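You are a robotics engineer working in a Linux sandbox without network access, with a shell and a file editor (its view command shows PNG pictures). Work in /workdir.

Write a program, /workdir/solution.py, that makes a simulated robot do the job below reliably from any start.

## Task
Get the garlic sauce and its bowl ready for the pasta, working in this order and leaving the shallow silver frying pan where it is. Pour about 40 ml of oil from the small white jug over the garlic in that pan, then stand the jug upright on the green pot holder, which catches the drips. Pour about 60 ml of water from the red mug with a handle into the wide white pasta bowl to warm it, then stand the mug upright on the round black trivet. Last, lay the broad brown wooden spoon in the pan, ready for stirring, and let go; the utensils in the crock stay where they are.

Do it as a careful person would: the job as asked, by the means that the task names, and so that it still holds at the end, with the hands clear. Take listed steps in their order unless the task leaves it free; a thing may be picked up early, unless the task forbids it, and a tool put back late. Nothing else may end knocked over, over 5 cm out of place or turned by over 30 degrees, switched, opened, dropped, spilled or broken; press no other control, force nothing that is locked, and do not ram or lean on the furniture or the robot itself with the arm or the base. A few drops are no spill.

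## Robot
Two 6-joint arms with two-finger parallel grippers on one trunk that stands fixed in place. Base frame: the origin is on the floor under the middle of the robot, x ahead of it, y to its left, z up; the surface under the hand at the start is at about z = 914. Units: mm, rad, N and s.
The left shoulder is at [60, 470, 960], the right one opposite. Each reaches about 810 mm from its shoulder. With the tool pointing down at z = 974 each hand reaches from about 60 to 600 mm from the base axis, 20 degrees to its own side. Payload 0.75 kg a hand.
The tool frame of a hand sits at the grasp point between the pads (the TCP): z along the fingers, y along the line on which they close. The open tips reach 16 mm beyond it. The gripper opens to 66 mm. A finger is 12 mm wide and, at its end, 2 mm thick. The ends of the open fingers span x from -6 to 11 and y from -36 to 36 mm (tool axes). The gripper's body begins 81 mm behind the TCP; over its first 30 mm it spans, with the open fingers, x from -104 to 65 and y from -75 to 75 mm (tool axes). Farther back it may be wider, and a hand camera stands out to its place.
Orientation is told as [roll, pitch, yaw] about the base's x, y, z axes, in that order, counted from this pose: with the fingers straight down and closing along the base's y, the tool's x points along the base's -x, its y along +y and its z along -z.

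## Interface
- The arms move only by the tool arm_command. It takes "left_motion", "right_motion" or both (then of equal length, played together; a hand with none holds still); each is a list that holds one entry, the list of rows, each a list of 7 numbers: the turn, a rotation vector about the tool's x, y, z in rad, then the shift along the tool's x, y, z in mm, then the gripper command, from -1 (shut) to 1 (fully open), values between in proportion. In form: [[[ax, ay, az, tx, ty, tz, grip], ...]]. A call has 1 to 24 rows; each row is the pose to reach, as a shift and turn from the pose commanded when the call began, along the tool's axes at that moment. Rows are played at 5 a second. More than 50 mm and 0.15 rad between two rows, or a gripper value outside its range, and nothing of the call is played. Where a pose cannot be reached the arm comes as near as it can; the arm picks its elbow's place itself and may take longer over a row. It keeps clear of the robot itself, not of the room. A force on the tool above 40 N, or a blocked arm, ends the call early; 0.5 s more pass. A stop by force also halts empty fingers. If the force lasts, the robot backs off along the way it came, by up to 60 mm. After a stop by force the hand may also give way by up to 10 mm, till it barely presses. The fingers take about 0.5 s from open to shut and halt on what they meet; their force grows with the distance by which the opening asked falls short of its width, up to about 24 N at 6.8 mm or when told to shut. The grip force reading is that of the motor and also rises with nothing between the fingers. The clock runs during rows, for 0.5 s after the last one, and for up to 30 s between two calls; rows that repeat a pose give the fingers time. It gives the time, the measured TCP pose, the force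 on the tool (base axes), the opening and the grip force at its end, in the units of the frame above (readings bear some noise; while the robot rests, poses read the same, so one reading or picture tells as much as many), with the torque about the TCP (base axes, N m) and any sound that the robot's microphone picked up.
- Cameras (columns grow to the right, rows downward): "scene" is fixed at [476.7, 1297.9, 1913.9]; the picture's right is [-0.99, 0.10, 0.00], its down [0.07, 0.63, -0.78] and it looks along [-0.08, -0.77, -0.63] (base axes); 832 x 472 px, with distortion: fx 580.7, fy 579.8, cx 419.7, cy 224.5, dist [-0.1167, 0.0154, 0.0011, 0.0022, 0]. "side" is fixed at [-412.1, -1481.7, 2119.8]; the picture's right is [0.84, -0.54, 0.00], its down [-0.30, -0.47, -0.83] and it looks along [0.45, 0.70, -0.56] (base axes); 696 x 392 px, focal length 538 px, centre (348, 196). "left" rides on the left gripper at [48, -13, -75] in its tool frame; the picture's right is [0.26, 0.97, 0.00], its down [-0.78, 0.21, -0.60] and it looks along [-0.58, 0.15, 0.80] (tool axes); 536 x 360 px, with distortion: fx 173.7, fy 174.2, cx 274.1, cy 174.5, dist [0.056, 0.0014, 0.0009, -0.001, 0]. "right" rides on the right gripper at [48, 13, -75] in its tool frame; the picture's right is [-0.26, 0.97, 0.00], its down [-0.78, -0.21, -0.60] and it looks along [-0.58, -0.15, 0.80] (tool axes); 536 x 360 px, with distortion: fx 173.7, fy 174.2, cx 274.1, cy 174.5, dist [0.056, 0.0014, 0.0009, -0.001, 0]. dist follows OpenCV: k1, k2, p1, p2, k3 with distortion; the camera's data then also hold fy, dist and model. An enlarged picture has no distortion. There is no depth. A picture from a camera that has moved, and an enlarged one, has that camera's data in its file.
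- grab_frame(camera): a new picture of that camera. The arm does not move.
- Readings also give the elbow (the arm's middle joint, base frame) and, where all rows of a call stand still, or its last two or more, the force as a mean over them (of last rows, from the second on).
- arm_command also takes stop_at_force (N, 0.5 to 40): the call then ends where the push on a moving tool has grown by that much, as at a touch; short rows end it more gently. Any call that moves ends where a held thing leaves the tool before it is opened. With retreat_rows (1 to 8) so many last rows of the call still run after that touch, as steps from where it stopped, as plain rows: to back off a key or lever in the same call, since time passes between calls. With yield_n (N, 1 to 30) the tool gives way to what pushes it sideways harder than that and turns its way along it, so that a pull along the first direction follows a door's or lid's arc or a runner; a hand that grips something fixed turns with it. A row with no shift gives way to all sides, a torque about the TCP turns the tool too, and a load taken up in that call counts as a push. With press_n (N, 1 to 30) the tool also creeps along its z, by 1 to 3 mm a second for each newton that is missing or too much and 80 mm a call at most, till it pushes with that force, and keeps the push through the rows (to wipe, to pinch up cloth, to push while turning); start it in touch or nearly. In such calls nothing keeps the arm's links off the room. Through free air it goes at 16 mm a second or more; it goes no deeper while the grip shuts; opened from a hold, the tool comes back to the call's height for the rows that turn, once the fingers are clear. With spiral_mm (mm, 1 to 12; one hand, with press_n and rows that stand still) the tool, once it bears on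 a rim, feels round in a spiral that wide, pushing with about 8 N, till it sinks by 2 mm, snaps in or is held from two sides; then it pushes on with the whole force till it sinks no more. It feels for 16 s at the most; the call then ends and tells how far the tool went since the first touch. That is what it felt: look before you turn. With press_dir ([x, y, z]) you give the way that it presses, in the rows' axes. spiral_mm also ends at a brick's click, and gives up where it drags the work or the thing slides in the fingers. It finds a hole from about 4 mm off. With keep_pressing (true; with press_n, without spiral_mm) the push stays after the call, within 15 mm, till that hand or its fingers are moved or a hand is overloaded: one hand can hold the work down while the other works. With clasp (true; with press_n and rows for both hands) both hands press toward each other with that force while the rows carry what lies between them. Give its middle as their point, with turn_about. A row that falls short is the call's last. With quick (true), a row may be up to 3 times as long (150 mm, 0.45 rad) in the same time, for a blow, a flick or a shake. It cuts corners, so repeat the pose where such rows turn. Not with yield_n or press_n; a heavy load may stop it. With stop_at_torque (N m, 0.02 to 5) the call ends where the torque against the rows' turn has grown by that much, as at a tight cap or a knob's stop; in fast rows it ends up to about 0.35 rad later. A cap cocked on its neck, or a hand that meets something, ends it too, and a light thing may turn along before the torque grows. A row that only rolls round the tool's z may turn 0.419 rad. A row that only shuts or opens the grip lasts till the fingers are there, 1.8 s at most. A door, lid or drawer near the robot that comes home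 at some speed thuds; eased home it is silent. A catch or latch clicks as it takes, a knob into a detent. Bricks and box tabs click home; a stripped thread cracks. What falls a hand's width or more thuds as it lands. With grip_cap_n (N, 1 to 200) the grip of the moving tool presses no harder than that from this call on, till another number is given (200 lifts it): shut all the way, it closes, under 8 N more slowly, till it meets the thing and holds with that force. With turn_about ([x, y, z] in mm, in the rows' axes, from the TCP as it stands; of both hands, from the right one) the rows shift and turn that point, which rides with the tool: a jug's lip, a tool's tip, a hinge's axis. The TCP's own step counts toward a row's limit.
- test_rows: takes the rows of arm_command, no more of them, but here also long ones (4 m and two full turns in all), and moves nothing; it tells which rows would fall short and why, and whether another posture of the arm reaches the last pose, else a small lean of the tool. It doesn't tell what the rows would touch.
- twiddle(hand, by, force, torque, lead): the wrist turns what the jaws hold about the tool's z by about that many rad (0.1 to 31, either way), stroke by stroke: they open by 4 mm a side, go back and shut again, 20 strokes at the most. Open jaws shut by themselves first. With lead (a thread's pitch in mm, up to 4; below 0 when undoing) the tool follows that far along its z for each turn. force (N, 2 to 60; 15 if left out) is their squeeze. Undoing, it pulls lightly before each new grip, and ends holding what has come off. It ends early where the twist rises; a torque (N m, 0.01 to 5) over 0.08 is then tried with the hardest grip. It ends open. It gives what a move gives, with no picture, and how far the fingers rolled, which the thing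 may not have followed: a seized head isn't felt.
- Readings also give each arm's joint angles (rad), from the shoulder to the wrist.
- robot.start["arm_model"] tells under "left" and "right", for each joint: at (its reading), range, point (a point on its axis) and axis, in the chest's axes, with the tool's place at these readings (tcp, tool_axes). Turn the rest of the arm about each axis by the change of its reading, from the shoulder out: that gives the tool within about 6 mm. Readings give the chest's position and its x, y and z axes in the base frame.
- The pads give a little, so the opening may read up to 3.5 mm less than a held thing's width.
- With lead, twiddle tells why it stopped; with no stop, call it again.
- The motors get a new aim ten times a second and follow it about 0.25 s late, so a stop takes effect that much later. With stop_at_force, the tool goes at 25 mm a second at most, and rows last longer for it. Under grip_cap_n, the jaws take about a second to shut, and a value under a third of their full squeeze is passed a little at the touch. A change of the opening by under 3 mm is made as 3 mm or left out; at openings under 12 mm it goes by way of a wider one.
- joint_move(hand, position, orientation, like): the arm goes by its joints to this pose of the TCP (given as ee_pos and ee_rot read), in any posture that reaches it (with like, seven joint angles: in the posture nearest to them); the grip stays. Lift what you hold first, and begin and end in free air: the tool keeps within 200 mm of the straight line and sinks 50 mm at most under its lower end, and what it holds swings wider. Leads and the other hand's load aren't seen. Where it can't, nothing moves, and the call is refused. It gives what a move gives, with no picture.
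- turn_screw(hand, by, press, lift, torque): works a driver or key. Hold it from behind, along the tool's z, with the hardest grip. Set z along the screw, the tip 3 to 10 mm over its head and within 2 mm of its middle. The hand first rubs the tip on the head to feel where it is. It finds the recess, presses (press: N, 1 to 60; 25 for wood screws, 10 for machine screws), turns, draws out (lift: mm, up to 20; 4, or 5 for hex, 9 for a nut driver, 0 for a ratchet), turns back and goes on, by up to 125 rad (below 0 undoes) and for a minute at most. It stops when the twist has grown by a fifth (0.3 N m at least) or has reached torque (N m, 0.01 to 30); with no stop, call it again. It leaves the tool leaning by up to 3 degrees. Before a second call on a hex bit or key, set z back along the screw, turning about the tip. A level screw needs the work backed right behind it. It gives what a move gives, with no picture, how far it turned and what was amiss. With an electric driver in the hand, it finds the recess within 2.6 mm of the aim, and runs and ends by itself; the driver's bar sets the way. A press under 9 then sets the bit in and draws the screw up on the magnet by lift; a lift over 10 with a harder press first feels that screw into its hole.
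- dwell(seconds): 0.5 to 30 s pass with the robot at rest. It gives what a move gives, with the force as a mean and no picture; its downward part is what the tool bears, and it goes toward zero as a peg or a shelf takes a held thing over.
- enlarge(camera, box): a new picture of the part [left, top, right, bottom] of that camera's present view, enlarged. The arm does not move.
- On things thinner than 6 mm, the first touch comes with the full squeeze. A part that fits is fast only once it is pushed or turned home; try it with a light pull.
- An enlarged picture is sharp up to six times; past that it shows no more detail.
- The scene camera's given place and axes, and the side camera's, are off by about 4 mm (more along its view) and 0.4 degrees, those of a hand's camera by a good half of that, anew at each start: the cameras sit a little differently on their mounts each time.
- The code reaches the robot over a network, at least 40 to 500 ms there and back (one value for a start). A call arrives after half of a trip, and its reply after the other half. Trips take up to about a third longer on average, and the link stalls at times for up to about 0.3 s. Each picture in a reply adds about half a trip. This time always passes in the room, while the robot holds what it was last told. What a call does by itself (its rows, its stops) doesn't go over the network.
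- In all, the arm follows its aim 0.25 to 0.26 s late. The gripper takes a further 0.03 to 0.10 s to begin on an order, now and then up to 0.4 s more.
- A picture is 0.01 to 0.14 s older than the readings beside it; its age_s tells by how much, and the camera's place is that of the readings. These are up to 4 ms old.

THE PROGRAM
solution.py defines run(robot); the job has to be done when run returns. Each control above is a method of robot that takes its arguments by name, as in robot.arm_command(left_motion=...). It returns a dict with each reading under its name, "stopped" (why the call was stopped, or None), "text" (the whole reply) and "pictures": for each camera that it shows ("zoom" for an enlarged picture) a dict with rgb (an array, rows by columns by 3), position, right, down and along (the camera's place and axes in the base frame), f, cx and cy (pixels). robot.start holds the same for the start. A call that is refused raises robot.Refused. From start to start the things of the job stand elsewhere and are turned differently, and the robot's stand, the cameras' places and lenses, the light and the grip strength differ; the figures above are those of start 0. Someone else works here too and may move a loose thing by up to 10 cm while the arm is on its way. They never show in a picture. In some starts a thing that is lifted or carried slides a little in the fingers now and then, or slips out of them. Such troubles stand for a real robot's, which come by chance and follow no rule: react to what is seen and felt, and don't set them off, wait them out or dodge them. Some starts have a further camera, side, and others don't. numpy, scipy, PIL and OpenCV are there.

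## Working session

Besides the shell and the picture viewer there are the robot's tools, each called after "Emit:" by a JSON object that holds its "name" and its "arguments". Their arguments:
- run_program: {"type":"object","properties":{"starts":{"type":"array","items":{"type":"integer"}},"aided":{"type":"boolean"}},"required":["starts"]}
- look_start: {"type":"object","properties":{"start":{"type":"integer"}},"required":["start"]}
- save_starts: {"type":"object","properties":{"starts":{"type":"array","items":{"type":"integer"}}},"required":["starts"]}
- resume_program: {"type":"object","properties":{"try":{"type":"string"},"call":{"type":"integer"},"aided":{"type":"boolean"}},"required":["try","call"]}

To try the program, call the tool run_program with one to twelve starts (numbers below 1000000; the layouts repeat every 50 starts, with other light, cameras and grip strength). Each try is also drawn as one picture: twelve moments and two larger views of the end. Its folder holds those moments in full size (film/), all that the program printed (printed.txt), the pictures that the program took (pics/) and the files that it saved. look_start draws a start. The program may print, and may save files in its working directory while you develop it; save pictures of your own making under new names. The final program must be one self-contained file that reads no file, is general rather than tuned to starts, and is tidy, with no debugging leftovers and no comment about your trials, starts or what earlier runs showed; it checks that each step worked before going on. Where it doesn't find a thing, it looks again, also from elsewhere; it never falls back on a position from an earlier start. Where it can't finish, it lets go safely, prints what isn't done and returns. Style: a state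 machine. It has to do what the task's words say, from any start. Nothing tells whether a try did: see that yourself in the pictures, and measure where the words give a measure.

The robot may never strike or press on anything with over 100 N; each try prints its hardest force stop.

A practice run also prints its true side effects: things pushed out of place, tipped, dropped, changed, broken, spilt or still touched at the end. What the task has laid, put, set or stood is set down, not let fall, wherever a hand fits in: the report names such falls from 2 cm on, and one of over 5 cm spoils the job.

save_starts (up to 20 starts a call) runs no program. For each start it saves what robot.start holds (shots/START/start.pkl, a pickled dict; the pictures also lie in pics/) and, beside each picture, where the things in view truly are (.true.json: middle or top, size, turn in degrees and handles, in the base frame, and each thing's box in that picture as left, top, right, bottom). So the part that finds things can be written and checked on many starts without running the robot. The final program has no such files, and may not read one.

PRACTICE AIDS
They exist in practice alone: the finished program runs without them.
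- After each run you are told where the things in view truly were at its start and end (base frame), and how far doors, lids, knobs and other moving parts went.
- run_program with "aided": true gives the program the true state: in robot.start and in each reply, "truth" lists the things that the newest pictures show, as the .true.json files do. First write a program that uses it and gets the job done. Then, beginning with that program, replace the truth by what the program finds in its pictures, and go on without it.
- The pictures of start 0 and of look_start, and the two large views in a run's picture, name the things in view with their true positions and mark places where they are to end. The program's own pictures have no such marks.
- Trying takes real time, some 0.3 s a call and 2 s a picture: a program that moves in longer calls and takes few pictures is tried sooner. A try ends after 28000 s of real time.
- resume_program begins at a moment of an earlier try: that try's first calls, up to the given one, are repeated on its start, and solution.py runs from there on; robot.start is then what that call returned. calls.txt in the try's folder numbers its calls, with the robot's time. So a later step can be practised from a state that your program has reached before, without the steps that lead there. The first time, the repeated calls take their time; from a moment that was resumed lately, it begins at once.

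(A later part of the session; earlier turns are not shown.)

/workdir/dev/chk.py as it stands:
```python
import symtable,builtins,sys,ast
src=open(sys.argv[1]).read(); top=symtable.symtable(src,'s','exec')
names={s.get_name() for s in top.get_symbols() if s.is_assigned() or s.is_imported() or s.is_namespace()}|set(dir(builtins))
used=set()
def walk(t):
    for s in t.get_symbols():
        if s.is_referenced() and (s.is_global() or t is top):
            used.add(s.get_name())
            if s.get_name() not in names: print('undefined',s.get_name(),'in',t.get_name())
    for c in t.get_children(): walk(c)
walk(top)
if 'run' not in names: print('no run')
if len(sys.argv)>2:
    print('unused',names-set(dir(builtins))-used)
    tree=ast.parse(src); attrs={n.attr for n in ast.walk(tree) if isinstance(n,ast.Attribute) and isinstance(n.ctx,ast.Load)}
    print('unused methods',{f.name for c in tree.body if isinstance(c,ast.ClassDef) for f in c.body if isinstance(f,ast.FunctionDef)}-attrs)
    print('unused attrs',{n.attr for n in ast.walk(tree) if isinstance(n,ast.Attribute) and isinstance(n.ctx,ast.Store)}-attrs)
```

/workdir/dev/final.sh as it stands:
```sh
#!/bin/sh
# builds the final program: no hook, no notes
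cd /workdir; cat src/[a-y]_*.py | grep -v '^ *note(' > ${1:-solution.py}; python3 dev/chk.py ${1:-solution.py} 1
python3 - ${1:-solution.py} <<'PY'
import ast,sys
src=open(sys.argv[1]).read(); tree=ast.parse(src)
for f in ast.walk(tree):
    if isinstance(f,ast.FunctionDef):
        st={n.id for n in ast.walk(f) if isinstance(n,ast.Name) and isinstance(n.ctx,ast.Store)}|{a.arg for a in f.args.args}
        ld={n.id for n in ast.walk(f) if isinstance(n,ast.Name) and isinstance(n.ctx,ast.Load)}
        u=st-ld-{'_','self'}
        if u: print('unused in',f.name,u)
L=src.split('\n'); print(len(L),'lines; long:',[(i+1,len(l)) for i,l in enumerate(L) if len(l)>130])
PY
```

```bash
cd /workdir; grep -n "STATE\|in hand\|plan \|lower" runs/070_start527/notes.txt | awk '/STATE SURVEY|TAKE mug/{f=f} {print}' | grep -A70 "STATE TAKE mug" | cut -c1-170 | grep -v "STATE GAUGE\|STATE POUR" | awk 'NR<=14 || NR>=36' | head -50; dev/final.sh /workdir/final_071.py | tail -1; cp final_071.py solution.py; rm -rf src_071; cp -r src src_071; md5sum solution.py
```

```text
91: 59   36 STATE TAKE mug 
99: 71   38 in hand support 0.41 [ 0.81 -1.96 -3.11] [-0.75 -1.08  0.38] tip [-17.38  30.75  80.87] tilt 2.2 gap 7.0 #104
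100: 72   38 STATE RECOVER mug 
101: 73   38 STATE SURVEY mug 
108: 75   41 STATE PLAN mug 
109: 75   43 plan 1 0 2.2  left az  -94 lean 0.60 sight 0.0 lip -180 head   84 spot [423. 634. 978.] rise 20 pull   0 place [608. 330. 932.] 
110: 75   43 STATE APPROACH mug 
112: 77   43 STATE PLAN mug 
113: 77   45 plan 1 0 2.2  left az  -79 lean 0.60 sight 0.0 lip -180 head   84 spot [423. 634. 978.] rise 20 pull   0 place [608. 330. 932.] 
114: 77   45 STATE APPROACH mug 
116: 78   45 STATE TAKE mug 
122: 88   47 in hand support 0.44 [ 2.98 -0.51  4.64] [-1.41 -1.72  0.05] tip [ 10.43 -32.4   76.27] tilt 3.1 gap 8.8 #115
123: 89   49 in hand support 0.40 [-5.65 -7.64 -2.68] [1.71 3.58 0.23] tip [ 10.8  -33.35  77.83] tilt 8.2 gap 7.5 #118
124: 89   49 STATE PLAN mug 
161:111   61 lower 2 [-0.41 -0.14  1.16] [7.2, -1.8, 12.7] 
162:112   61 lower 5 [-0.62 -0.35  1.03] [17.9, -4.5, 19.3] 
163:113   62 in hand support 0.36 [-0.26  0.06  0.02] [-0.84  0.33  1.23] tip [ 11.83 -34.    78.64] tilt 0.4 gap 4.0 #169
165:115   63 STATE SURVEY mug 
178:120   67 STATE PLAN spoon 
179:120   70 plan 1 0 1.872 right axis [-0.29  0.02 -0.96] cam 128 place [455.75 -31.7  970.1 ] yaw -75 
180:120   70 STATE APPROACH spoon 
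182:121   70 STATE TAKE spoon 
190:133   70 in hand support 0.42 [-0.03 -0.08 -0.72] [0. 0. 0.] tip [57.73 -7.03  1.35] tilt 20.4 gap 55.0 #182
192:134   70 in hand support 0.39 [-0.2   0.04 -0.04] [0. 0. 0.] tip [57.87 -7.48  1.84] tilt 20.6 gap 55.0 #183
193:134   70 STATE PLAN spoon 
194:134   70 plan 1 0 0.563 right axis [-0.29  0.02 -0.96] cam 127 place [509.05 -38.72 975.48] yaw -120 
195:134   70 STATE CARRY spoon 
196:137   71 in hand support 0.41 [-0.63 -1.07  0.37] [0. 0. 0.] tip [58.16 -6.98  0.55] tilt 16.6 gap 54.2 #184
198:137   71 STATE PLACE spoon 
201:141   72 STATE SURVEY spoon 
2156 lines; long: []
55414ffa8c79f13a535178107b76ba38  solution.py
```

Emit:
{"name": "run_program", "arguments": {"starts": [530,531,532,533,534,535,536,537,538,539]}}

```text
start 530: the program ran to its end; ended at 1202 s after 730 calls; force stops 0; side effects: mug is still touched; picture: runs/071_start530/film.png
truly, at the start (base frame, mm): milk jug middle [460.0, 78.0, 964.0], turned 178.0 degrees; frying pan middle [529.0, -292.0, 978.0], turned -118.0 degrees; pot holder middle [510.0, 230.0, 920.0], turned -90.0 degrees; mug middle [656.0, 61.0, 961.0], turned -80.0 degrees; pasta bowl middle [538.0, 500.0, 936.0], turned -170.0 degrees; trivet middle [710.0, 230.0, 923.0], turned -90.0 degrees; wooden spoon middle [688.0, -594.0, 943.0], turned -90.0 degrees; oven knob middle [403.0, -417.0, 838.0], turned to 0.0 degrees (shut 0.0, open 265.0); front right burner knob middle [403.0, -619.0, 838.0], turned to 0.0 degrees (shut 0.0, open 165.0); burner grate middle [572.0, -638.0, 922.0], turned -90.0 degrees; back right burner knob middle [403.0, -719.0, 838.0], turned to 0.0 degrees (shut 0.0, open 165.0); front left burner knob middle [403.0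, -215.0, 838.0], turned to 0.0 degrees (shut 0.0, open 165.0); back left burner knob middle [403.0, -115.0, 838.0], turned to 0.0 degrees (shut 0.0, open 165.0); burner grate middle [572.0, -200.0, 922.0], turned -90.0 degrees
truly, at the end (base frame, mm): milk jug middle [491.0, 260.0, 974.0], turned -165.0 degrees; frying pan middle [529.0, -292.0, 978.0], turned -118.0 degrees; pot holder middle [510.0, 230.0, 920.0], turned -90.0 degrees; mug middle [80.0, 9.0, 880.0], turned 147.0 degrees; pasta bowl middle [538.0, 500.0, 936.0], turned -170.0 degrees; trivet middle [710.0, 230.0, 923.0], turned -90.0 degrees; wooden spoon middle [688.0, -594.0, 943.0], turned -90.0 degrees
truly, parts that move: oven knob turns from 0 (shut) to 265 (open) degrees: 0 at the start, 0 to 0 on the way, 0 at the end; front right burner knob turns from 0 (shut) to 165 (open) degrees: 0 at the start, 0 to 0 on the way, 0 at the end; back right burner knob turns from 0 (shut) to 165 (open) degrees: 0 at the start, 0 to 0 on the way, 0 at the end; front left burner knob turns from 0 (shut) to 165 (open) degrees: 0 at the start, 0 to 0 on the way, 0 at the end; back left burner knob turns from 0 (shut) to 165 (open) degrees: 0 at the start, 0 to 0 on the way, 0 at the end; top drawer slides from 0 (shut) to 575 (open) mm: 0 at the start, 0 to 0 on the way, 0 at the end; second drawer slides from 0 (shut) to 575 (open) mm: 0 at the start, 0 to 0 on the way, 0 at the end
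About 40 ml of oil were poured into the pan.
About 61 ml of water were poured into the bowl.
Not done: the mug is not known to rest on the trivet.
Not done: the spoon is not known to rest on the pan.

start 531: the program ran to its end; ended at 1125 s after 882 calls; force stops 0; side effects: wooden spoon was dropped, not set down; wooden spoon was let fall 7 cm into its place; picture: runs/071_start531/film.png
truly, at the start (base frame, mm): milk jug middle [342.0, 213.0, 964.0], turned 31.0 degrees; frying pan middle [379.0, -142.0, 978.0], turned -118.0 degrees; pot holder middle [360.0, 380.0, 920.0], turned -90.0 degrees; mug middle [520.0, 213.0, 961.0], turned -32.0 degrees; pasta bowl middle [345.0, 715.0, 936.0], turned -10.0 degrees; trivet middle [560.0, 380.0, 923.0], turned -90.0 degrees; wooden spoon middle [538.0, -444.0, 943.0], turned -90.0 degrees; burner grate middle [422.0, -488.0, 922.0], turned -90.0 degrees; front right burner knob middle [253.0, -469.0, 838.0], turned to 0.0 degrees (shut 0.0, open 165.0); back right burner knob middle [253.0, -569.0, 838.0], turned to 0.0 degrees (shut 0.0, open 165.0); stock pot lid middle [649.0, -488.0, 1094.0], turned 0.0 degrees; stock pot middle [649.0, -488.0, 1003.0], turned 0.0 degrees; burner grate middle [646.0, -488.0, 922.0], turned 90.0 degrees; back left burner knob middle [253.0, 35.0, 838.0], turned to 0.0 degrees (shut 0.0, open 165.0); burner grate middle [422.0, -50.0, 922.0], turned -90.0 degrees; garlic dish middle [670.0, 200.0, 937.0], turned -90.0 degrees
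truly, at the end (base frame, mm): milk jug middle [360.0, 372.0, 975.0], turned -45.0 degrees; frying pan middle [379.0, -142.0, 978.0], turned -118.0 degrees; pot holder middle [361.0, 379.0, 920.0], turned -90.0 degrees; mug middle [556.0, 360.0, 979.0], turned -90.0 degrees; pasta bowl middle [345.0, 715.0, 936.0], turned -10.0 degrees; trivet middle [560.0, 380.0, 923.0], turned -90.0 degrees; wooden spoon middle [421.0, 20.0, 973.0], turned 90.0 degrees
truly, parts that move: front right burner knob turns from 0 (shut) to 165 (open) degrees: 0 at the start, 0 to 0 on the way, 0 at the end; back right burner knob turns from 0 (shut) to 165 (open) degrees: 0 at the start, 0 to 0 on the way, 0 at the end; back left burner knob turns from 0 (shut) to 165 (open) degrees: 0 at the start, 0 to 0 on the way, 0 at the end; hood light knob turns from 0 (shut) to 90 (open) degrees: 90 at the start, 90 to 90 on the way, 90 at the end; front left burner knob turns from 0 (shut) to 165 (open) degrees: 0 at the start, 0 to 0 on the way, 0 at the end; top drawer slides from 0 (shut) to 575 (open) mm: 0 at the start, 0 to 0 on the way, 0 at the end; oven knob turns from 0 (shut) to 265 (open) degrees: 0 at the start, 0 to 0 on the way, 0 at the end; second drawer slides from 0 (shut) to 575 (open) mm: 0 at the start, 0 to 0 on the way, 0 at the end
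About 39 ml of oil were poured into the pan.
About 70 ml of water were poured into the bowl.
CARRY: the right arm stopped in row 14 (right hand): the held thing left the tool; the commanded pose is now the measured one
CARRY: the right arm stopped in row 5 (right hand): the held thing left the tool; the commanded pose is now the measured one

start 532: the program ran to its end; ended at 508 s after 359 calls; force stops 0; side effects: none; picture: runs/071_start532/film.png
truly, at the start (base frame, mm): milk jug middle [389.0, 154.0, 964.0], turned 37.0 degrees; frying pan middle [429.0, -192.0, 978.0], turned -118.0 degrees; pot holder middle [410.0, 330.0, 920.0], turned -90.0 degrees; mug middle [563.0, 160.0, 961.0], turned 158.0 degrees; pasta bowl middle [414.0, 608.0, 936.0], turned 40.0 degrees; trivet middle [610.0, 330.0, 923.0], turned -90.0 degrees; wooden spoon middle [588.0, -494.0, 943.0], turned -90.0 degrees; burner grate middle [472.0, -538.0, 922.0], turned -90.0 degrees; front right burner knob middle [303.0, -519.0, 838.0], turned to 0.0 degrees (shut 0.0, open 165.0); oven knob middle [303.0, -317.0, 838.0], turned to 0.0 degrees (shut 0.0, open 265.0); back right burner knob middle [303.0, -619.0, 838.0], turned to 0.0 degrees (shut 0.0, open 165.0); back left burner knob middle [303.0, -15.0, 838.0], turned to 0.0 degrees (shut 0.0, open 165.0); stock pot lid middle [699.0, -538.0, 1094.0], turned 0.0 degrees; burner grate middle [472.0, -100.0, 922.0], turned -90.0 degrees; stock pot middle [699.0, -538.0, 1003.0], turned 0.0 degrees
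truly, at the end (base frame, mm): milk jug middle [409.0, 318.0, 975.0], turned -45.0 degrees; frying pan middle [429.0, -192.0, 978.0], turned -118.0 degrees; pot holder middle [410.0, 329.0, 920.0], turned -90.0 degrees; mug middle [599.0, 316.0, 979.0], turned -120.0 degrees; pasta bowl middle [414.0, 608.0, 936.0], turned 40.0 degrees; trivet middle [610.0, 330.0, 923.0], turned -90.0 degrees; wooden spoon middle [514.0, -40.0, 972.0], turned 60.0 degrees; back right burner knob middle [303.0, -619.0, 838.0], turned to 0.0 degrees (shut 0.0, open 165.0); front right burner knob middle [303.0, -519.0, 838.0], turned to 0.0 degrees (shut 0.0, open 165.0)
truly, parts that move: front right burner knob turns from 0 (shut) to 165 (open) degrees: 0 at the start, 0 to 0 on the way, 0 at the end; oven knob turns from 0 (shut) to 265 (open) degrees: 0 at the start, 0 to 0 on the way, 0 at the end; back right burner knob turns from 0 (shut) to 165 (open) degrees: 0 at the start, 0 to 0 on the way, 0 at the end; back left burner knob turns from 0 (shut) to 165 (open) degrees: 0 at the start, 0 to 0 on the way, 0 at the end; front left burner knob turns from 0 (shut) to 165 (open) degrees: 0 at the start, 0 to 0 on the way, 0 at the end; top drawer slides from 0 (shut) to 575 (open) mm: 0 at the start, 0 to 0 on the way, 0 at the end; second drawer slides from 0 (shut) to 575 (open) mm: 0 at the start, 0 to 0 on the way, 0 at the end
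About 40 ml of oil were poured into the pan.
About 57 ml of water were poured into the bowl.

start 533: the program ran to its end; ended at 673 s after 420 calls; force stops 0; side effects: none; picture: runs/071_start533/film.png
truly, at the start (base frame, mm): milk jug middle [334.0, 99.0, 964.0], turned 12.0 degrees; frying pan middle [379.0, -242.0, 978.0], turned -118.0 degrees; pot holder middle [360.0, 280.0, 920.0], turned -90.0 degrees; mug middle [536.0, 101.0, 961.0], turned -20.0 degrees; pasta bowl middle [382.0, 562.0, 936.0], turned -84.0 degrees; trivet middle [560.0, 280.0, 923.0], turned -90.0 degrees; wooden spoon middle [538.0, -544.0, 943.0], turned -90.0 degrees; burner grate middle [422.0, -588.0, 922.0], turned -90.0 degrees; oven knob middle [253.0, -367.0, 838.0], turned to 0.0 degrees (shut 0.0, open 265.0); front right burner knob middle [253.0, -569.0, 838.0], turned to 0.0 degrees (shut 0.0, open 165.0); stock pot lid middle [649.0, -588.0, 1094.0], turned 0.0 degrees; back right burner knob middle [253.0, -669.0, 838.0], turned to 0.0 degrees (shut 0.0, open 165.0); stock pot middle [649.0, -588.0, 1003.0], turned 0.0 degrees; burner grate middle [422.0, -150.0, 922.0], turned -90.0 degrees; spoon rest middle [661.0, -398.0, 930.0], turned -1.0 degrees; burner grate middle [646.0, -588.0, 922.0], turned 90.0 degrees
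truly, at the end (base frame, mm): milk jug middle [362.0, 287.0, 974.0], turned 45.0 degrees; frying pan middle [379.0, -242.0, 978.0], turned -118.0 degrees; pot holder middle [361.0, 279.0, 920.0], turned -90.0 degrees; mug middle [580.0, 272.0, 979.0], turned 0.0 degrees; pasta bowl middle [382.0, 562.0, 936.0], turned -84.0 degrees; trivet middle [560.0, 280.0, 923.0], turned -90.0 degrees; wooden spoon middle [374.0, -108.0, 971.0], turned 135.0 degrees; back right burner knob middle [253.0, -669.0, 838.0], turned to 0.0 degrees (shut 0.0, open 165.0); front right burner knob middle [253.0, -569.0, 838.0], turned to 0.0 degrees (shut 0.0, open 165.0); burner grate middle [422.0, -588.0, 922.0], turned -90.0 degrees
truly, parts that move: oven knob turns from 0 (shut) to 265 (open) degrees: 0 at the start, 0 to 0 on the way, 0 at the end; front right burner knob turns from 0 (shut) to 165 (open) degrees: 0 at the start, 0 to 0 on the way, 0 at the end; back right burner knob turns from 0 (shut) to 165 (open) degrees: 0 at the start, 0 to 0 on the way, 0 at the end; front left burner knob turns from 0 (shut) to 165 (open) degrees: 0 at the start, 0 to 0 on the way, 0 at the end; back left burner knob turns from 0 (shut) to 165 (open) degrees: 0 at the start, 0 to 0 on the way, 0 at the end; top drawer slides from 0 (shut) to 575 (open) mm: 0 at the start, 0 to 0 on the way, 0 at the end; second drawer slides from 0 (shut) to 575 (open) mm: 0 at the start, 0 to 0 on the way, 0 at the end
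About 38 ml of oil were poured into the pan.
About 58 ml of water were poured into the bowl.

start 534: the program ran to its end; ended at 544 s after 388 calls; force stops 0; side effects: none; picture: runs/071_start534/film.png
truly, at the start (base frame, mm): milk jug middle [406.0, 217.0, 964.0], turned 17.0 degrees; frying pan middle [479.0, -142.0, 978.0], turned -118.0 degrees; pot holder middle [460.0, 380.0, 920.0], turned -90.0 degrees; mug middle [654.0, 204.0, 961.0], turned 174.0 degrees; pasta bowl middle [475.0, 640.0, 936.0], turned 161.0 degrees; trivet middle [660.0, 380.0, 923.0], turned -90.0 degrees; wooden spoon middle [638.0, -444.0, 943.0], turned -90.0 degrees; burner grate middle [522.0, -488.0, 922.0], turned -90.0 degrees; front right burner knob middle [353.0, -469.0, 838.0], turned to 0.0 degrees (shut 0.0, open 165.0); back right burner knob middle [353.0, -569.0, 838.0], turned to 0.0 degrees (shut 0.0, open 165.0); oven knob middle [353.0, -267.0, 838.0], turned to 0.0 degrees (shut 0.0, open 265.0); back left burner knob middle [353.0, 35.0, 838.0], turned to 0.0 degrees (shut 0.0, open 165.0); burner grate middle [522.0, -50.0, 922.0], turned -90.0 degrees
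truly, at the end (base frame, mm): milk jug middle [460.0, 370.0, 975.0], turned -45.0 degrees; frying pan middle [479.0, -142.0, 978.0], turned -118.0 degrees; pot holder middle [460.0, 380.0, 920.0], turned -90.0 degrees; mug middle [676.0, 379.0, 979.0], turned -30.0 degrees; pasta bowl middle [475.0, 640.0, 936.0], turned 161.0 degrees; trivet middle [660.0, 380.0, 923.0], turned -90.0 degrees; wooden spoon middle [566.0, 20.0, 974.0], turned 60.0 degrees
truly, parts that move: front right burner knob turns from 0 (shut) to 165 (open) degrees: 0 at the start, 0 to 0 on the way, 0 at the end; back right burner knob turns from 0 (shut) to 165 (open) degrees: 0 at the start, 0 to 0 on the way, 0 at the end; oven knob turns from 0 (shut) to 265 (open) degrees: 0 at the start, 0 to 0 on the way, 0 at the end; back left burner knob turns from 0 (shut) to 165 (open) degrees: 0 at the start, 0 to 0 on the way, 0 at the end; front left burner knob turns from 0 (shut) to 165 (open) degrees: 0 at the start, 0 to 0 on the way, 0 at the end; top drawer slides from 0 (shut) to 575 (open) mm: 0 at the start, 0 to 0 on the way, 0 at the end; second drawer slides from 0 (shut) to 575 (open) mm: 0 at the start, 0 to 0 on the way, 0 at the end
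About 41 ml of oil were poured into the pan.
About 59 ml of water were poured into the bowl.

start 535: the program ran to its end; ended at 536 s after 325 calls; force stops 0; side effects: none; picture: runs/071_start535/film.png
truly, at the start (base frame, mm): milk jug middle [341.0, 157.0, 964.0], turned 36.0 degrees; frying pan middle [379.0, -192.0, 978.0], turned -118.0 degrees; pot holder middle [360.0, 330.0, 920.0], turned -90.0 degrees; mug middle [496.0, 164.0, 961.0], turned -166.0 degrees; pasta bowl middle [366.0, 608.0, 936.0], turned 1.0 degrees; trivet middle [560.0, 330.0, 923.0], turned -90.0 degrees; wooden spoon middle [538.0, -494.0, 943.0], turned -90.0 degrees; burner grate middle [422.0, -538.0, 922.0], turned -90.0 degrees; front right burner knob middle [253.0, -519.0, 838.0], turned to 0.0 degrees (shut 0.0, open 165.0); back right burner knob middle [253.0, -619.0, 838.0], turned to 0.0 degrees (shut 0.0, open 165.0); oven knob middle [253.0, -317.0, 838.0], turned to 0.0 degrees (shut 0.0, open 265.0); stock pot lid middle [649.0, -538.0, 1094.0], turned 0.0 degrees; stock pot middle [649.0, -538.0, 1003.0], turned 0.0 degrees; back left burner knob middle [253.0, -15.0, 838.0], turned to 0.0 degrees (shut 0.0, open 165.0); burner grate middle [422.0, -100.0, 922.0], turned -90.0 degrees; burner grate middle [646.0, -538.0, 922.0], turned 90.0 degrees
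truly, at the end (base frame, mm): milk jug middle [359.0, 319.0, 975.0], turned -45.0 degrees; frying pan middle [379.0, -192.0, 978.0], turned -118.0 degrees; pot holder middle [361.0, 329.0, 920.0], turned -90.0 degrees; mug middle [546.0, 319.0, 979.0], turned -135.0 degrees; pasta bowl middle [366.0, 608.0, 936.0], turned 1.0 degrees; trivet middle [560.0, 330.0, 923.0], turned -90.0 degrees; wooden spoon middle [408.0, -33.0, 972.0], turned 105.0 degrees; back right burner knob middle [253.0, -619.0, 838.0], turned to 0.0 degrees (shut 0.0, open 165.0); front right burner knob middle [253.0, -519.0, 838.0], turned to 0.0 degrees (shut 0.0, open 165.0); burner grate middle [423.0, -538.0, 922.0], turned -90.0 degrees
truly, parts that move: front right burner knob turns from 0 (shut) to 165 (open) degrees: 0 at the start, 0 to 0 on the way, 0 at the end; back right burner knob turns from 0 (shut) to 165 (open) degrees: 0 at the start, 0 to 0 on the way, 0 at the end; oven knob turns from 0 (shut) to 265 (open) degrees: 0 at the start, 0 to 0 on the way, 0 at the end; back left burner knob turns from 0 (shut) to 165 (open) degrees: 0 at the start, 0 to 0 on the way, 0 at the end; hood light knob turns from 0 (shut) to 90 (open) degrees: 90 at the start, 90 to 90 on the way, 90 at the end; front left burner knob turns from 0 (shut) to 165 (open) degrees: 0 at the start, 0 to 0 on the way, 0 at the end
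About 39 ml of oil were poured into the pan.
About 62 ml of water were poured into the bowl.

start 536: the program ran to its end; ended at 442 s after 332 calls; force stops 0; side effects: none; picture: runs/071_start536/film.png
truly, at the start (base frame, mm): milk jug middle [355.0, 134.0, 964.0], turned 174.0 degrees; frying pan middle [429.0, -192.0, 978.0], turned -118.0 degrees; pot holder middle [410.0, 330.0, 920.0], turned -90.0 degrees; mug middle [530.0, 152.0, 961.0], turned -90.0 degrees; pasta bowl middle [424.0, 637.0, 936.0], turned -87.0 degrees; trivet middle [610.0, 330.0, 923.0], turned -90.0 degrees; wooden spoon middle [588.0, -494.0, 943.0], turned -90.0 degrees; burner grate middle [472.0, -538.0, 922.0], turned -90.0 degrees; front right burner knob middle [303.0, -519.0, 838.0], turned to 0.0 degrees (shut 0.0, open 165.0); oven knob middle [303.0, -317.0, 838.0], turned to 0.0 degrees (shut 0.0, open 265.0); back right burner knob middle [303.0, -619.0, 838.0], turned to 0.0 degrees (shut 0.0, open 165.0); stock pot lid middle [699.0, -538.0, 1094.0], turned 0.0 degrees; stock pot middle [699.0, -538.0, 1003.0], turned 0.0 degrees
truly, at the end (base frame, mm): milk jug middle [407.0, 316.0, 975.0], turned -45.0 degrees; frying pan middle [429.0, -192.0, 978.0], turned -118.0 degrees; pot holder middle [410.0, 329.0, 920.0], turned -90.0 degrees; mug middle [623.0, 318.0, 979.0], turned -30.0 degrees; pasta bowl middle [424.0, 637.0, 936.0], turned -87.0 degrees; trivet middle [610.0, 330.0, 923.0], turned -90.0 degrees; wooden spoon middle [479.0, -41.0, 971.0], turned 90.0 degrees; back right burner knob middle [303.0, -619.0, 838.0], turned to 0.0 degrees (shut 0.0, open 165.0)
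truly, parts that move: front right burner knob turns from 0 (shut) to 165 (open) degrees: 0 at the start, 0 to 0 on the way, 0 at the end; oven knob turns from 0 (shut) to 265 (open) degrees: 0 at the start, 0 to 0 on the way, 0 at the end; back right burner knob turns from 0 (shut) to 165 (open) degrees: 0 at the start, 0 to 0 on the way, 0 at the end; front left burner knob turns from 0 (shut) to 165 (open) degrees: 0 at the start, 0 to 0 on the way, 0 at the end; back left burner knob turns from 0 (shut) to 165 (open) degrees: 0 at the start, 0 to 0 on the way, 0 at the end
About 39 ml of oil were poured into the pan.
About 58 ml of water were poured into the bowl.

start 537: the program ran to its end; ended at 399 s after 329 calls; force stops 0; side effects: none; picture: runs/071_start537/film.png
truly, at the start (base frame, mm): milk jug middle [346.0, 208.0, 964.0], turned 15.0 degrees; frying pan middle [429.0, -142.0, 978.0], turned -118.0 degrees; pot holder middle [410.0, 380.0, 920.0], turned -90.0 degrees; mug middle [525.0, 209.0, 961.0], turned -33.0 degrees; pasta bowl middle [413.0, 645.0, 936.0], turned 104.0 degrees; trivet middle [610.0, 380.0, 923.0], turned -90.0 degrees; wooden spoon middle [588.0, -444.0, 943.0], turned -90.0 degrees; burner grate middle [472.0, -488.0, 922.0], turned -90.0 degrees; front right burner knob middle [303.0, -469.0, 838.0], turned to 0.0 degrees (shut 0.0, open 165.0); back right burner knob middle [303.0, -569.0, 838.0], turned to 0.0 degrees (shut 0.0, open 165.0); oven knob middle [303.0, -267.0, 838.0], turned to 0.0 degrees (shut 0.0, open 265.0); stock pot lid middle [699.0, -488.0, 1094.0], turned 0.0 degrees; back left burner knob middle [303.0, 35.0, 838.0], turned to 0.0 degrees (shut 0.0, open 165.0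); stock pot middle [699.0, -488.0, 1003.0], turned 0.0 degrees
truly, at the end (base frame, mm): milk jug middle [411.0, 370.0, 975.0], turned -46.0 degrees; frying pan middle [429.0, -142.0, 978.0], turned -118.0 degrees; pot holder middle [410.0, 380.0, 920.0], turned -90.0 degrees; mug middle [592.0, 391.0, 979.0], turned 14.0 degrees; pasta bowl middle [413.0, 645.0, 936.0], turned 104.0 degrees; trivet middle [610.0, 380.0, 923.0], turned -90.0 degrees; wooden spoon middle [514.0, 6.0, 972.0], turned 59.0 degrees
truly, parts that move: front right burner knob turns from 0 (shut) to 165 (open) degrees: 0 at the start, 0 to 0 on the way, 0 at the end; back right burner knob turns from 0 (shut) to 165 (open) degrees: 0 at the start, 0 to 0 on the way, 0 at the end; oven knob turns from 0 (shut) to 265 (open) degrees: 0 at the start, 0 to 0 on the way, 0 at the end; back left burner knob turns from 0 (shut) to 165 (open) degrees: 0 at the start, 0 to 0 on the way, 0 at the end; hood light knob turns from 0 (shut) to 90 (open) degrees: 90 at the start, 90 to 90 on the way, 90 at the end; front left burner knob turns from 0 (shut) to 165 (open) degrees: 0 at the start, 0 to 0 on the way, 0 at the end; top drawer slides from 0 (shut) to 575 (open) mm: 0 at the start, 0 to 0 on the way, 0 at the end; second drawer slides from 0 (shut) to 575 (open) mm: 0 at the start, 0 to 0 on the way, 0 at the end
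About 40 ml of oil were poured into the pan.
About 61 ml of water were poured into the bowl.

start 538: the program ran to its end; ended at 441 s after 338 calls; force stops 0; side effects: none; picture: runs/071_start538/film.png
truly, at the start (base frame, mm): milk jug middle [356.0, 138.0, 964.0], turned 172.0 degrees; frying pan middle [429.0, -192.0, 978.0], turned -118.0 degrees; pot holder middle [410.0, 330.0, 920.0], turned -90.0 degrees; mug middle [564.0, 157.0, 961.0], turned 137.0 degrees; pasta bowl middle [421.0, 582.0, 936.0], turned 107.0 degrees; trivet middle [610.0, 330.0, 923.0], turned -90.0 degrees; wooden spoon middle [588.0, -494.0, 943.0], turned -90.0 degrees; burner grate middle [472.0, -538.0, 922.0], turned -90.0 degrees; front right burner knob middle [303.0, -519.0, 838.0], turned to 0.0 degrees (shut 0.0, open 165.0); back right burner knob middle [303.0, -619.0, 838.0], turned to 0.0 degrees (shut 0.0, open 165.0); oven knob middle [303.0, -317.0, 838.0], turned to 0.0 degrees (shut 0.0, open 265.0); back left burner knob middle [303.0, -15.0, 838.0], turned to 0.0 degrees (shut 0.0, open 165.0); stock pot lid middle [699.0, -538.0, 1094.0], turned 0.0 degrees; burner grate middle [472.0, -100.0, 922.0], turned -90.0 degrees; stock pot middle [699.0, -538.0, 1003.0], turned 0.0 degrees
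truly, at the end (base frame, mm): milk jug middle [416.0, 317.0, 975.0], turned -45.0 degrees; frying pan middle [429.0, -192.0, 978.0], turned -118.0 degrees; pot holder middle [410.0, 330.0, 920.0], turned -90.0 degrees; mug middle [578.0, 341.0, 979.0], turned 179.0 degrees; pasta bowl middle [421.0, 582.0, 936.0], turned 107.0 degrees; trivet middle [610.0, 330.0, 923.0], turned -90.0 degrees; wooden spoon middle [465.0, -42.0, 971.0], turned 104.0 degrees
truly, parts that move: front right burner knob turns from 0 (shut) to 165 (open) degrees: 0 at the start, 0 to 0 on the way, 0 at the end; back right burner knob turns from 0 (shut) to 165 (open) degrees: 0 at the start, 0 to 0 on the way, 0 at the end; oven knob turns from 0 (shut) to 265 (open) degrees: 0 at the start, 0 to 0 on the way, 0 at the end; back left burner knob turns from 0 (shut) to 165 (open) degrees: 0 at the start, 0 to 0 on the way, 0 at the end; front left burner knob turns from 0 (shut) to 165 (open) degrees: 0 at the start, 0 to 0 on the way, 0 at the end
About 39 ml of oil were poured into the pan.
About 60 ml of water were poured into the bowl.

start 539: the program ran to its end; ended at 671 s after 402 calls; force stops 0; side effects: none; picture: runs/071_start539/film.png
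truly, at the start (base frame, mm): milk jug middle [463.0, 138.0, 964.0], turned 9.0 degrees; frying pan middle [479.0, -192.0, 978.0], turned -118.0 degrees; pot holder middle [460.0, 330.0, 920.0], turned -90.0 degrees; mug middle [609.0, 161.0, 961.0], turned -102.0 degrees; pasta bowl middle [497.0, 656.0, 936.0], turned -84.0 degrees; trivet middle [660.0, 330.0, 923.0], turned -90.0 degrees; wooden spoon middle [638.0, -494.0, 943.0], turned -90.0 degrees; burner grate middle [522.0, -538.0, 922.0], turned -90.0 degrees; front right burner knob middle [353.0, -519.0, 838.0], turned to 0.0 degrees (shut 0.0, open 165.0); back right burner knob middle [353.0, -619.0, 838.0], turned to 0.0 degrees (shut 0.0, open 165.0); oven knob middle [353.0, -317.0, 838.0], turned to 0.0 degrees (shut 0.0, open 265.0); back left burner knob middle [353.0, -15.0, 838.0], turned to 0.0 degrees (shut 0.0, open 165.0); burner grate middle [522.0, -100.0, 922.0], turned -90.0 degrees
truly, at the end (base frame, mm): milk jug middle [449.0, 347.0, 974.0], turned 105.0 degrees; frying pan middle [479.0, -192.0, 978.0], turned -118.0 degrees; pot holder middle [461.0, 330.0, 920.0], turned -90.0 degrees; mug middle [625.0, 324.0, 979.0], turned -105.0 degrees; pasta bowl middle [497.0, 656.0, 936.0], turned -84.0 degrees; trivet middle [660.0, 330.0, 923.0], turned -90.0 degrees; wooden spoon middle [557.0, -39.0, 972.0], turned 60.0 degrees; back right burner knob middle [353.0, -619.0, 838.0], turned to 0.0 degrees (shut 0.0, open 165.0)
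truly, parts that move: front right burner knob turns from 0 (shut) to 165 (open) degrees: 0 at the start, 0 to 0 on the way, 0 at the end; back right burner knob turns from 0 (shut) to 165 (open) degrees: 0 at the start, 0 to 0 on the way, 0 at the end; oven knob turns from 0 (shut) to 265 (open) degrees: 0 at the start, 0 to 0 on the way, 0 at the end; back left burner knob turns from 0 (shut) to 165 (open) degrees: 0 at the start, 0 to 0 on the way, 0 at the end; front left burner knob turns from 0 (shut) to 165 (open) degrees: 0 at the start, 0 to 0 on the way, 0 at the end; top drawer slides from 0 (shut) to 575 (open) mm: 0 at the start, 0 to 0 on the way, 0 at the end; second drawer slides from 0 (shut) to 575 (open) mm: 0 at the start, 0 to 0 on the way, 0 at the end
PLACE: the left arm stopped in row 1 (left hand): the held thing left the tool; the commanded pose is now the measured one
About 41 ml of oil were poured into the pan.
About 57 ml of water were poured into the bowl.
```

```bash
cd /workdir; ls; ls -d */ | head -50; md5sum solution.py final_071.py; ls runs 2>/dev/null | tail -5
```

```text
dev
final_064.py
final_067.py
final_071.py
pics
runs
shots
solution.py
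src
src_029
src_038
src_040
src_045
src_050
src_055
src_057
src_060
src_062
src_063
src_064
src_067
src_071
start0
viz
dev/
pics/
runs/
shots/
src/
src_029/
src_038/
src_040/
src_045/
src_050/
src_055/
src_057/
src_060/
src_062/
src_063/
src_064/
src_067/
src_071/
start0/
viz/
55414ffa8c79f13a535178107b76ba38  solution.py
55414ffa8c79f13a535178107b76ba38  final_071.py
071_start535
071_start536
071_start537
071_start538
071_start539
```

```bash
cd /workdir; cat src/i_program.py
```

```text
# ---------------------------------------------------------------- the state machine

class State(Enum):
    CALIBRATE = auto()
    SURVEY = auto()
    PLAN = auto()
    APPROACH = auto()
    TAKE = auto()
    CARRY = auto()
    GAUGE = auto()
    POUR = auto()
    PLACE = auto()
    RECOVER = auto()
    GIVE_UP = auto()
    END = auto()


@dataclass
class Dose:
    """A pour, and what is known of it so far. All but `amount` and `given` are volumes as the gauge reads them."""
    liquid: str
    target: Dish
    amount: float
    scale: float                # ml for each unit of the gauge
    usual: float                # the filling to expect
    clings: float               # what stays in the vessel beyond its capacity
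    full: np.ndarray = None     # the readings before the first round
    capacity: float = None      # that which the last round went down to, if it ran to its end
    poured: float = 0.0
    rounds: int = 0
    checked: bool = True        # whether the gauge was read after the last round

    @property
    def given(self):
        return self.scale * self.poured

    @property
    def missing(self):
        return self.amount / self.scale - self.poured

    @property
    def left(self):
        return self.usual if self.full is None else self.full.mean() - self.poured

    @property
    def done(self):
        return self.checked and (self.missing < 0.07 * self.amount or self.rounds > 4)

    def begin_round(self):
        """The capacity to go down to. Each round aims a little short, since too much can't be taken back."""
        self.capacity, self.checked, self.rounds = None, False, self.rounds + 1
        return self.left - 0.88 * self.missing - self.clings

    def end_round(self, capacity):
        self.capacity, self.poured = capacity, max(self.poured, self.full.mean() - capacity - self.clings)

    def read(self, readings):
        """Take in what the gauge shows. The reckoning from the tilt counts as one more reading."""
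        seen, self.checked = np.isfinite(readings), True
        if self.full is None:
            self.full = np.where(seen, readings, np.median(readings[seen]) if seen.any() else self.usual)
        elif self.capacity is not None:
            differences = (self.full - readings)[seen]
            self.poured = np.median([*differences[abs(differences - self.poured) < 22], self.poured])
            self.clings = self.left - self.capacity
        elif seen.any() and self.rounds:
            self.poured = max(self.poured, np.median((self.full - readings)[seen]))


@dataclass
class Job:
    """What is to be done with one thing, and the arm on its side."""
    thing: object
    side: str
    goal: Dish
    dose: Dose = None
    placed: bool = False    # whether the thing was set down gently after it was last taken

    @property
    def pours(self):
        return self.dose is not None and not self.dose.done


class Program:
    PATIENCE = 10    # troubles and changes of plan, for each job
    TIME = 2000      # seconds, after which the work is broken off

    def __init__(self, robot):
        self.cook, self.troubles = Cook(robot), (Trouble, robot.Refused)
        self.arms, self.kitchen, self.places = self.cook.arms, self.cook.kitchen, self.cook.places
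        self.jobs = [Job(JUG, "left", HOLDER, Dose("oil", PAN, 40, scale=0.92, usual=88, clings=3)),
                     Job(MUG, "left", TRIVET, Dose("water", BOWL, 60, scale=0.975, usual=105, clings=6)),
                     Job(SPOON, "right", PAN)]
        self.job, self.leg, self.calibrated, self.setbacks = self.jobs[0], None, set(), Counter()

    def run(self):
        state = State.CALIBRATE
        while state is not State.END:
            note("STATE", state.name, self.job.thing.name)
            try:
                state = getattr(self, state.name.lower())()
            except self.troubles as trouble:
                print(f"{state.name}: {trouble}")
                state = self.again(State.RECOVER, getattr(trouble, "weight", 1))
            if self.cook.link.readings["t"] > self.TIME and state not in (State.PLACE, State.END):
                state = State.GIVE_UP
        self.report()

    def report(self):
        for job in self.jobs:
            dose = job.dose
            if dose and abs(dose.given - dose.amount) > 0.2 * dose.amount:
                print(f"Not done: about {dose.given:.0f} ml of {dose.liquid}, not {dose.amount}, are in the {dose.target.name}.")
            if not self.is_on_goal(job):
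                print(f"Not done: the {job.thing.name} is not known to rest on the {job.goal.name}.")

    def again(self, state, weight=1):
        self.setbacks[self.job.thing] += weight
        return state if self.setbacks[self.job.thing] <= self.PATIENCE else State.GIVE_UP

    @property
    def arm(self):
        """The arm of the present leg."""
        return self.leg.planner.arm if self.leg else self.arms[self.job.side]

    @property
    def choosy(self):
        """Whether there is still patience to improve on what would probably do."""
        return self.setbacks[self.job.thing] < self.PATIENCE / 2

    def is_on_goal(self, job):
        if job.thing not in self.places or job.goal not in self.places or self.arm.load and self.arm.load.thing is job.thing:
            return False
        place, goal = self.places[job.thing], self.places[job.goal]
        return apart(place, goal) < (55 if isinstance(job.thing, Vessel) else job.goal.reach)

    def is_done(self, job):
        return not job.pours and job.placed and self.is_on_goal(job)

    def has_moved(self, dish):
        return self.kitchen.has_moved(dish, self.kitchen.views() + [self.arm.overview()])

    def has_lost_reach(self):
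        """Whether the held vessel has turned in the fingers so far that the leg's place is no longer in easy reach."""
        planner, load = self.leg.planner, self.arm.load
        lenient = Planner(self.arm, load.thing, planner.blocks, min(planner.care - 0.25, 0))
        cost = lenient.holds([inv(load.in_tool)], self.leg.place[None]).item()
        return isinstance(load.thing, Vessel) and load.firm and cost == np.inf

    # the states

    def calibrate(self):
        """Learn each arm's errors while the other is parked."""
        self.arms["right"].swing(PARK)
        for side, arm in self.arms.items():
            if side not in self.calibrated:
                self.cook.calibrate(arm)
                self.calibrated.add(side)
        return State.SURVEY

    def survey(self):
        """With the arms out of the way, see where the things are, and take up the first job that is open."""
        self.park()
        views = self.kitchen.views()
        for shape in (PAN, BOWL, TRIVET, HOLDER, MUG, JUG):
            side = "right" if shape is PAN else "left"
            if shape in self.places:
                self.kitchen.has_moved(shape, views)
            elif not self.kitchen.find(shape, views, worktop(side)):
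                self.cook.search(shape, side)
                self.park()
        open_jobs = [job for job in self.jobs if not self.is_done(job)]
        if not open_jobs:
            return State.END
        self.job, self.leg = open_jobs[0], None
        if self.job.thing not in self.places:
            self.cook.search(self.job.thing, self.job.side)
        return State.SURVEY if self.is_done(self.job) else State.PLAN

    def plan(self):
        """Choose the next leg. A thing that has slid too far in the fingers for the job is put down, to be taken anew."""
        job, load = self.job, self.arm.load
        goals = self.kitchen.goals(job.thing, job.goal, job.side)
        pouring = (job.dose.target, self.places[job.dose.target], POUR_TILTS) if job.pours else None
        leg = self.cheapest_leg(goals, pouring) if not load or load.firm else None
        leg = leg or self.way_out()
        if leg.planner.arm is not self.arm:
            self.park()
        self.leg = leg
        return State.CARRY if load else State.APPROACH

    def approach(self):
        planned = self.places[self.job.thing]
        self.cook.approach(self.leg)
        change = difference(planned, self.places[self.job.thing])
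        as_planned = norm(change[:3]) < (0.15 if isinstance(self.job.thing, Vessel) else 0.05) and norm(change[3:]) < 18
        return State.TAKE if as_planned else self.again(State.PLAN)

    def take(self):
        """Take the thing up. If it can't be carried safely so, it is only drawn out or put back, to be taken anew."""
        thing, self.job.placed = self.job.thing, False
        place = self.places[thing]
        self.cook.take(self.leg)
        if self.leg.place is None or self.choosy and self.cook.is_awkward(self.arm) and can_slide(thing, place):
            self.cook.draw_out(self.leg.planner)
            return self.again(State.SURVEY)
        slid = self.cook.lift(self.leg.planner) > 11 and isinstance(thing, Vessel)
        if not self.arm.load.firm or self.choosy and slid:
            self.leg = self.leg._replace(pour=None, place=self.places[thing])
            return State.PLACE
        return State.PLAN

    def carry(self):
        """Carry the thing to where it pours or is set down, and make sure that its destination is still there and in reach."""
        job, leg = self.job, self.leg
        end, short = (tilted(job.thing, leg.pour, 0.0), 0) if leg.pour else (leg.place, LIFT)
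        self.cook.carry(leg.planner, end, short)
        if self.has_moved(job.dose.target if leg.pour else job.goal) or not leg.pour and self.choosy and self.has_lost_reach():
            return self.again(State.PLAN)
        return State.GAUGE if leg.pour else State.PLACE

    def gauge(self):
        """Read the filling. If it does not show before the first round, the vessel is levelled and brought up anew."""
        dose = self.job.dose
        readings = self.cook.gauge(self.arm, self.leg.pour, dose.left, 30 if dose.capacity is None else 10)
        if dose.full is None and np.isnan(readings).all():
            if self.setbacks[self.job.thing] < self.PATIENCE / 3:
                raise Trouble(f"the level of the {dose.liquid} does not show")
            print(f"Not measured: the {dose.liquid} is poured as from a usual filling.")
        dose.read(readings)
        note("DOSE", readings, dose.poured, dose.clings)
        if not dose.done:
            return State.POUR
        print(f"About {dose.given:.0f} ml of {dose.liquid} were poured into the {dose.target.name}.")
        self.cook.tip_back(self.arm)
        return State.PLAN

    def pour(self):
        dose = self.job.dose
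        if self.has_moved(dose.target):
            raise Trouble(f"the {dose.target.name} has been moved")
        dose.end_round(self.cook.pour_down_to(self.arm, self.leg.pour, dose.begin_round()))
        return State.GAUGE

    def place(self):
        (self.cook.set_down if isinstance(self.job.thing, Vessel) else self.cook.lay_down)(self.arm, self.leg.place)
        self.job.placed = True
        self.cook.look_at(self.arm, self.job.thing, 12)
        return State.SURVEY if self.is_done(self.job) else self.again(State.SURVEY)

    def recover(self):
        """Get back to a state from which to plan anew: the thing level in the hand, or the hands empty and clear."""
        if len(self.calibrated) < len(self.arms):
            return State.CALIBRATE
        if self.cook.holds(self.arm):
            self.cook.steady(self.leg.planner)
            return State.PLAN
        if self.arm.load:
            self.places.pop(self.job.thing, None)
        self.cook.back_off(self.arm)
        return State.SURVEY

    def give_up(self):
        """Put back what is still in the hand, or else set it down where it is, and clear the hands."""
        arm = self.arm
        for step in (self.put_back, self.put_back, self.put_down, self.put_down):
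            with suppress(*self.troubles):
                if self.cook.holds(arm):
                    step(arm)
        with suppress(*self.troubles):
            if not self.cook.holds(arm):
                self.cook.back_off(arm)
                self.park()
        return State.END

    # shared steps

    def cheapest_leg(self, goals, pouring):
        """Narrower margins and changes of grasp are for when nothing else will do."""
        thing, load = self.job.thing, self.arm.load
        blocks, rests = self.kitchen.blocks(thing), self.kitchen.rests(thing)
        start, held = (self.arm.carried, inv(load.in_tool)) if load else (self.places[thing], None)
        arms = sorted(self.arms.values(), key=lambda arm: arm is not self.arm)
        least, best = np.inf, None
        for care, regrasps in ((1, 0), (0.5, 0), (0, 0), (1, 1), (0.5, 1), (0, 1), (-0.5, 0), (-0.5, 1)):
            penalty = (3 if load else 6) * (1 - care)
            if penalty + 7 * regrasps + 4 < least and (len(rests.frames) or not regrasps):
                planners = [Planner(arm, thing, blocks, care) for arm in arms[:1 + regrasps]]
                cost, leg = next_leg(planners, start, goals, rests if regrasps else NOWHERE, pouring, held)
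                note("plan", care, regrasps, cost, describe(leg))
                if cost + penalty < least:
                    least, best = cost + penalty, leg
        return best

    def way_out(self):
        """A leg that leaves the held thing where it was taken from, on its goal or on a rest. With empty hands, a mere grasp."""
        job, load, place = self.job, self.arm.load, self.places[self.job.thing]
        goals = self.kitchen.goals(job.thing, job.goal, job.side) if load else NOWHERE
        frames = np.concatenate([place[None], goals.frames])
        stands = Stands(frames, np.r_[0, goals.costs + 10 * job.pours] + apart(frames, self.arm.carried if load else place) / 30)
        leg = (load or can_slide(job.thing, place)) and self.cheapest_leg(stands, None)
        if not leg and load and len((rests := self.kitchen.rests(job.thing)).frames):
            leg = self.cheapest_leg(rests, None)
        if not leg:
            if not load:
                del self.places[job.thing]
            raise Trouble(f"no way was found for the {job.thing.name}")
        return leg if load else leg._replace(place=None)

    def put_back(self, arm):
        self.cook.steady(self.leg.planner)
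        self.leg = self.way_out()
        self.cook.carry(self.leg.planner, self.leg.place, LIFT)
        self.cook.lower(arm, self.leg.place)
        self.cook.back_off(arm)

    def put_down(self, arm):
        frame = level(self.job.thing, arm.carried)
        height = max(frame[2, 3] - self.kitchen.on_surface(frame[None, :3, 3])[0, 2], 0)
        self.cook.lower(arm, shifted(frame, -height * Z), highest=height)
        self.cook.back_off(arm)

    def park(self):
        for arm in self.arms.values():
            self.cook.travel(arm, PARK)


def run(robot):
    Program(robot).run()
```

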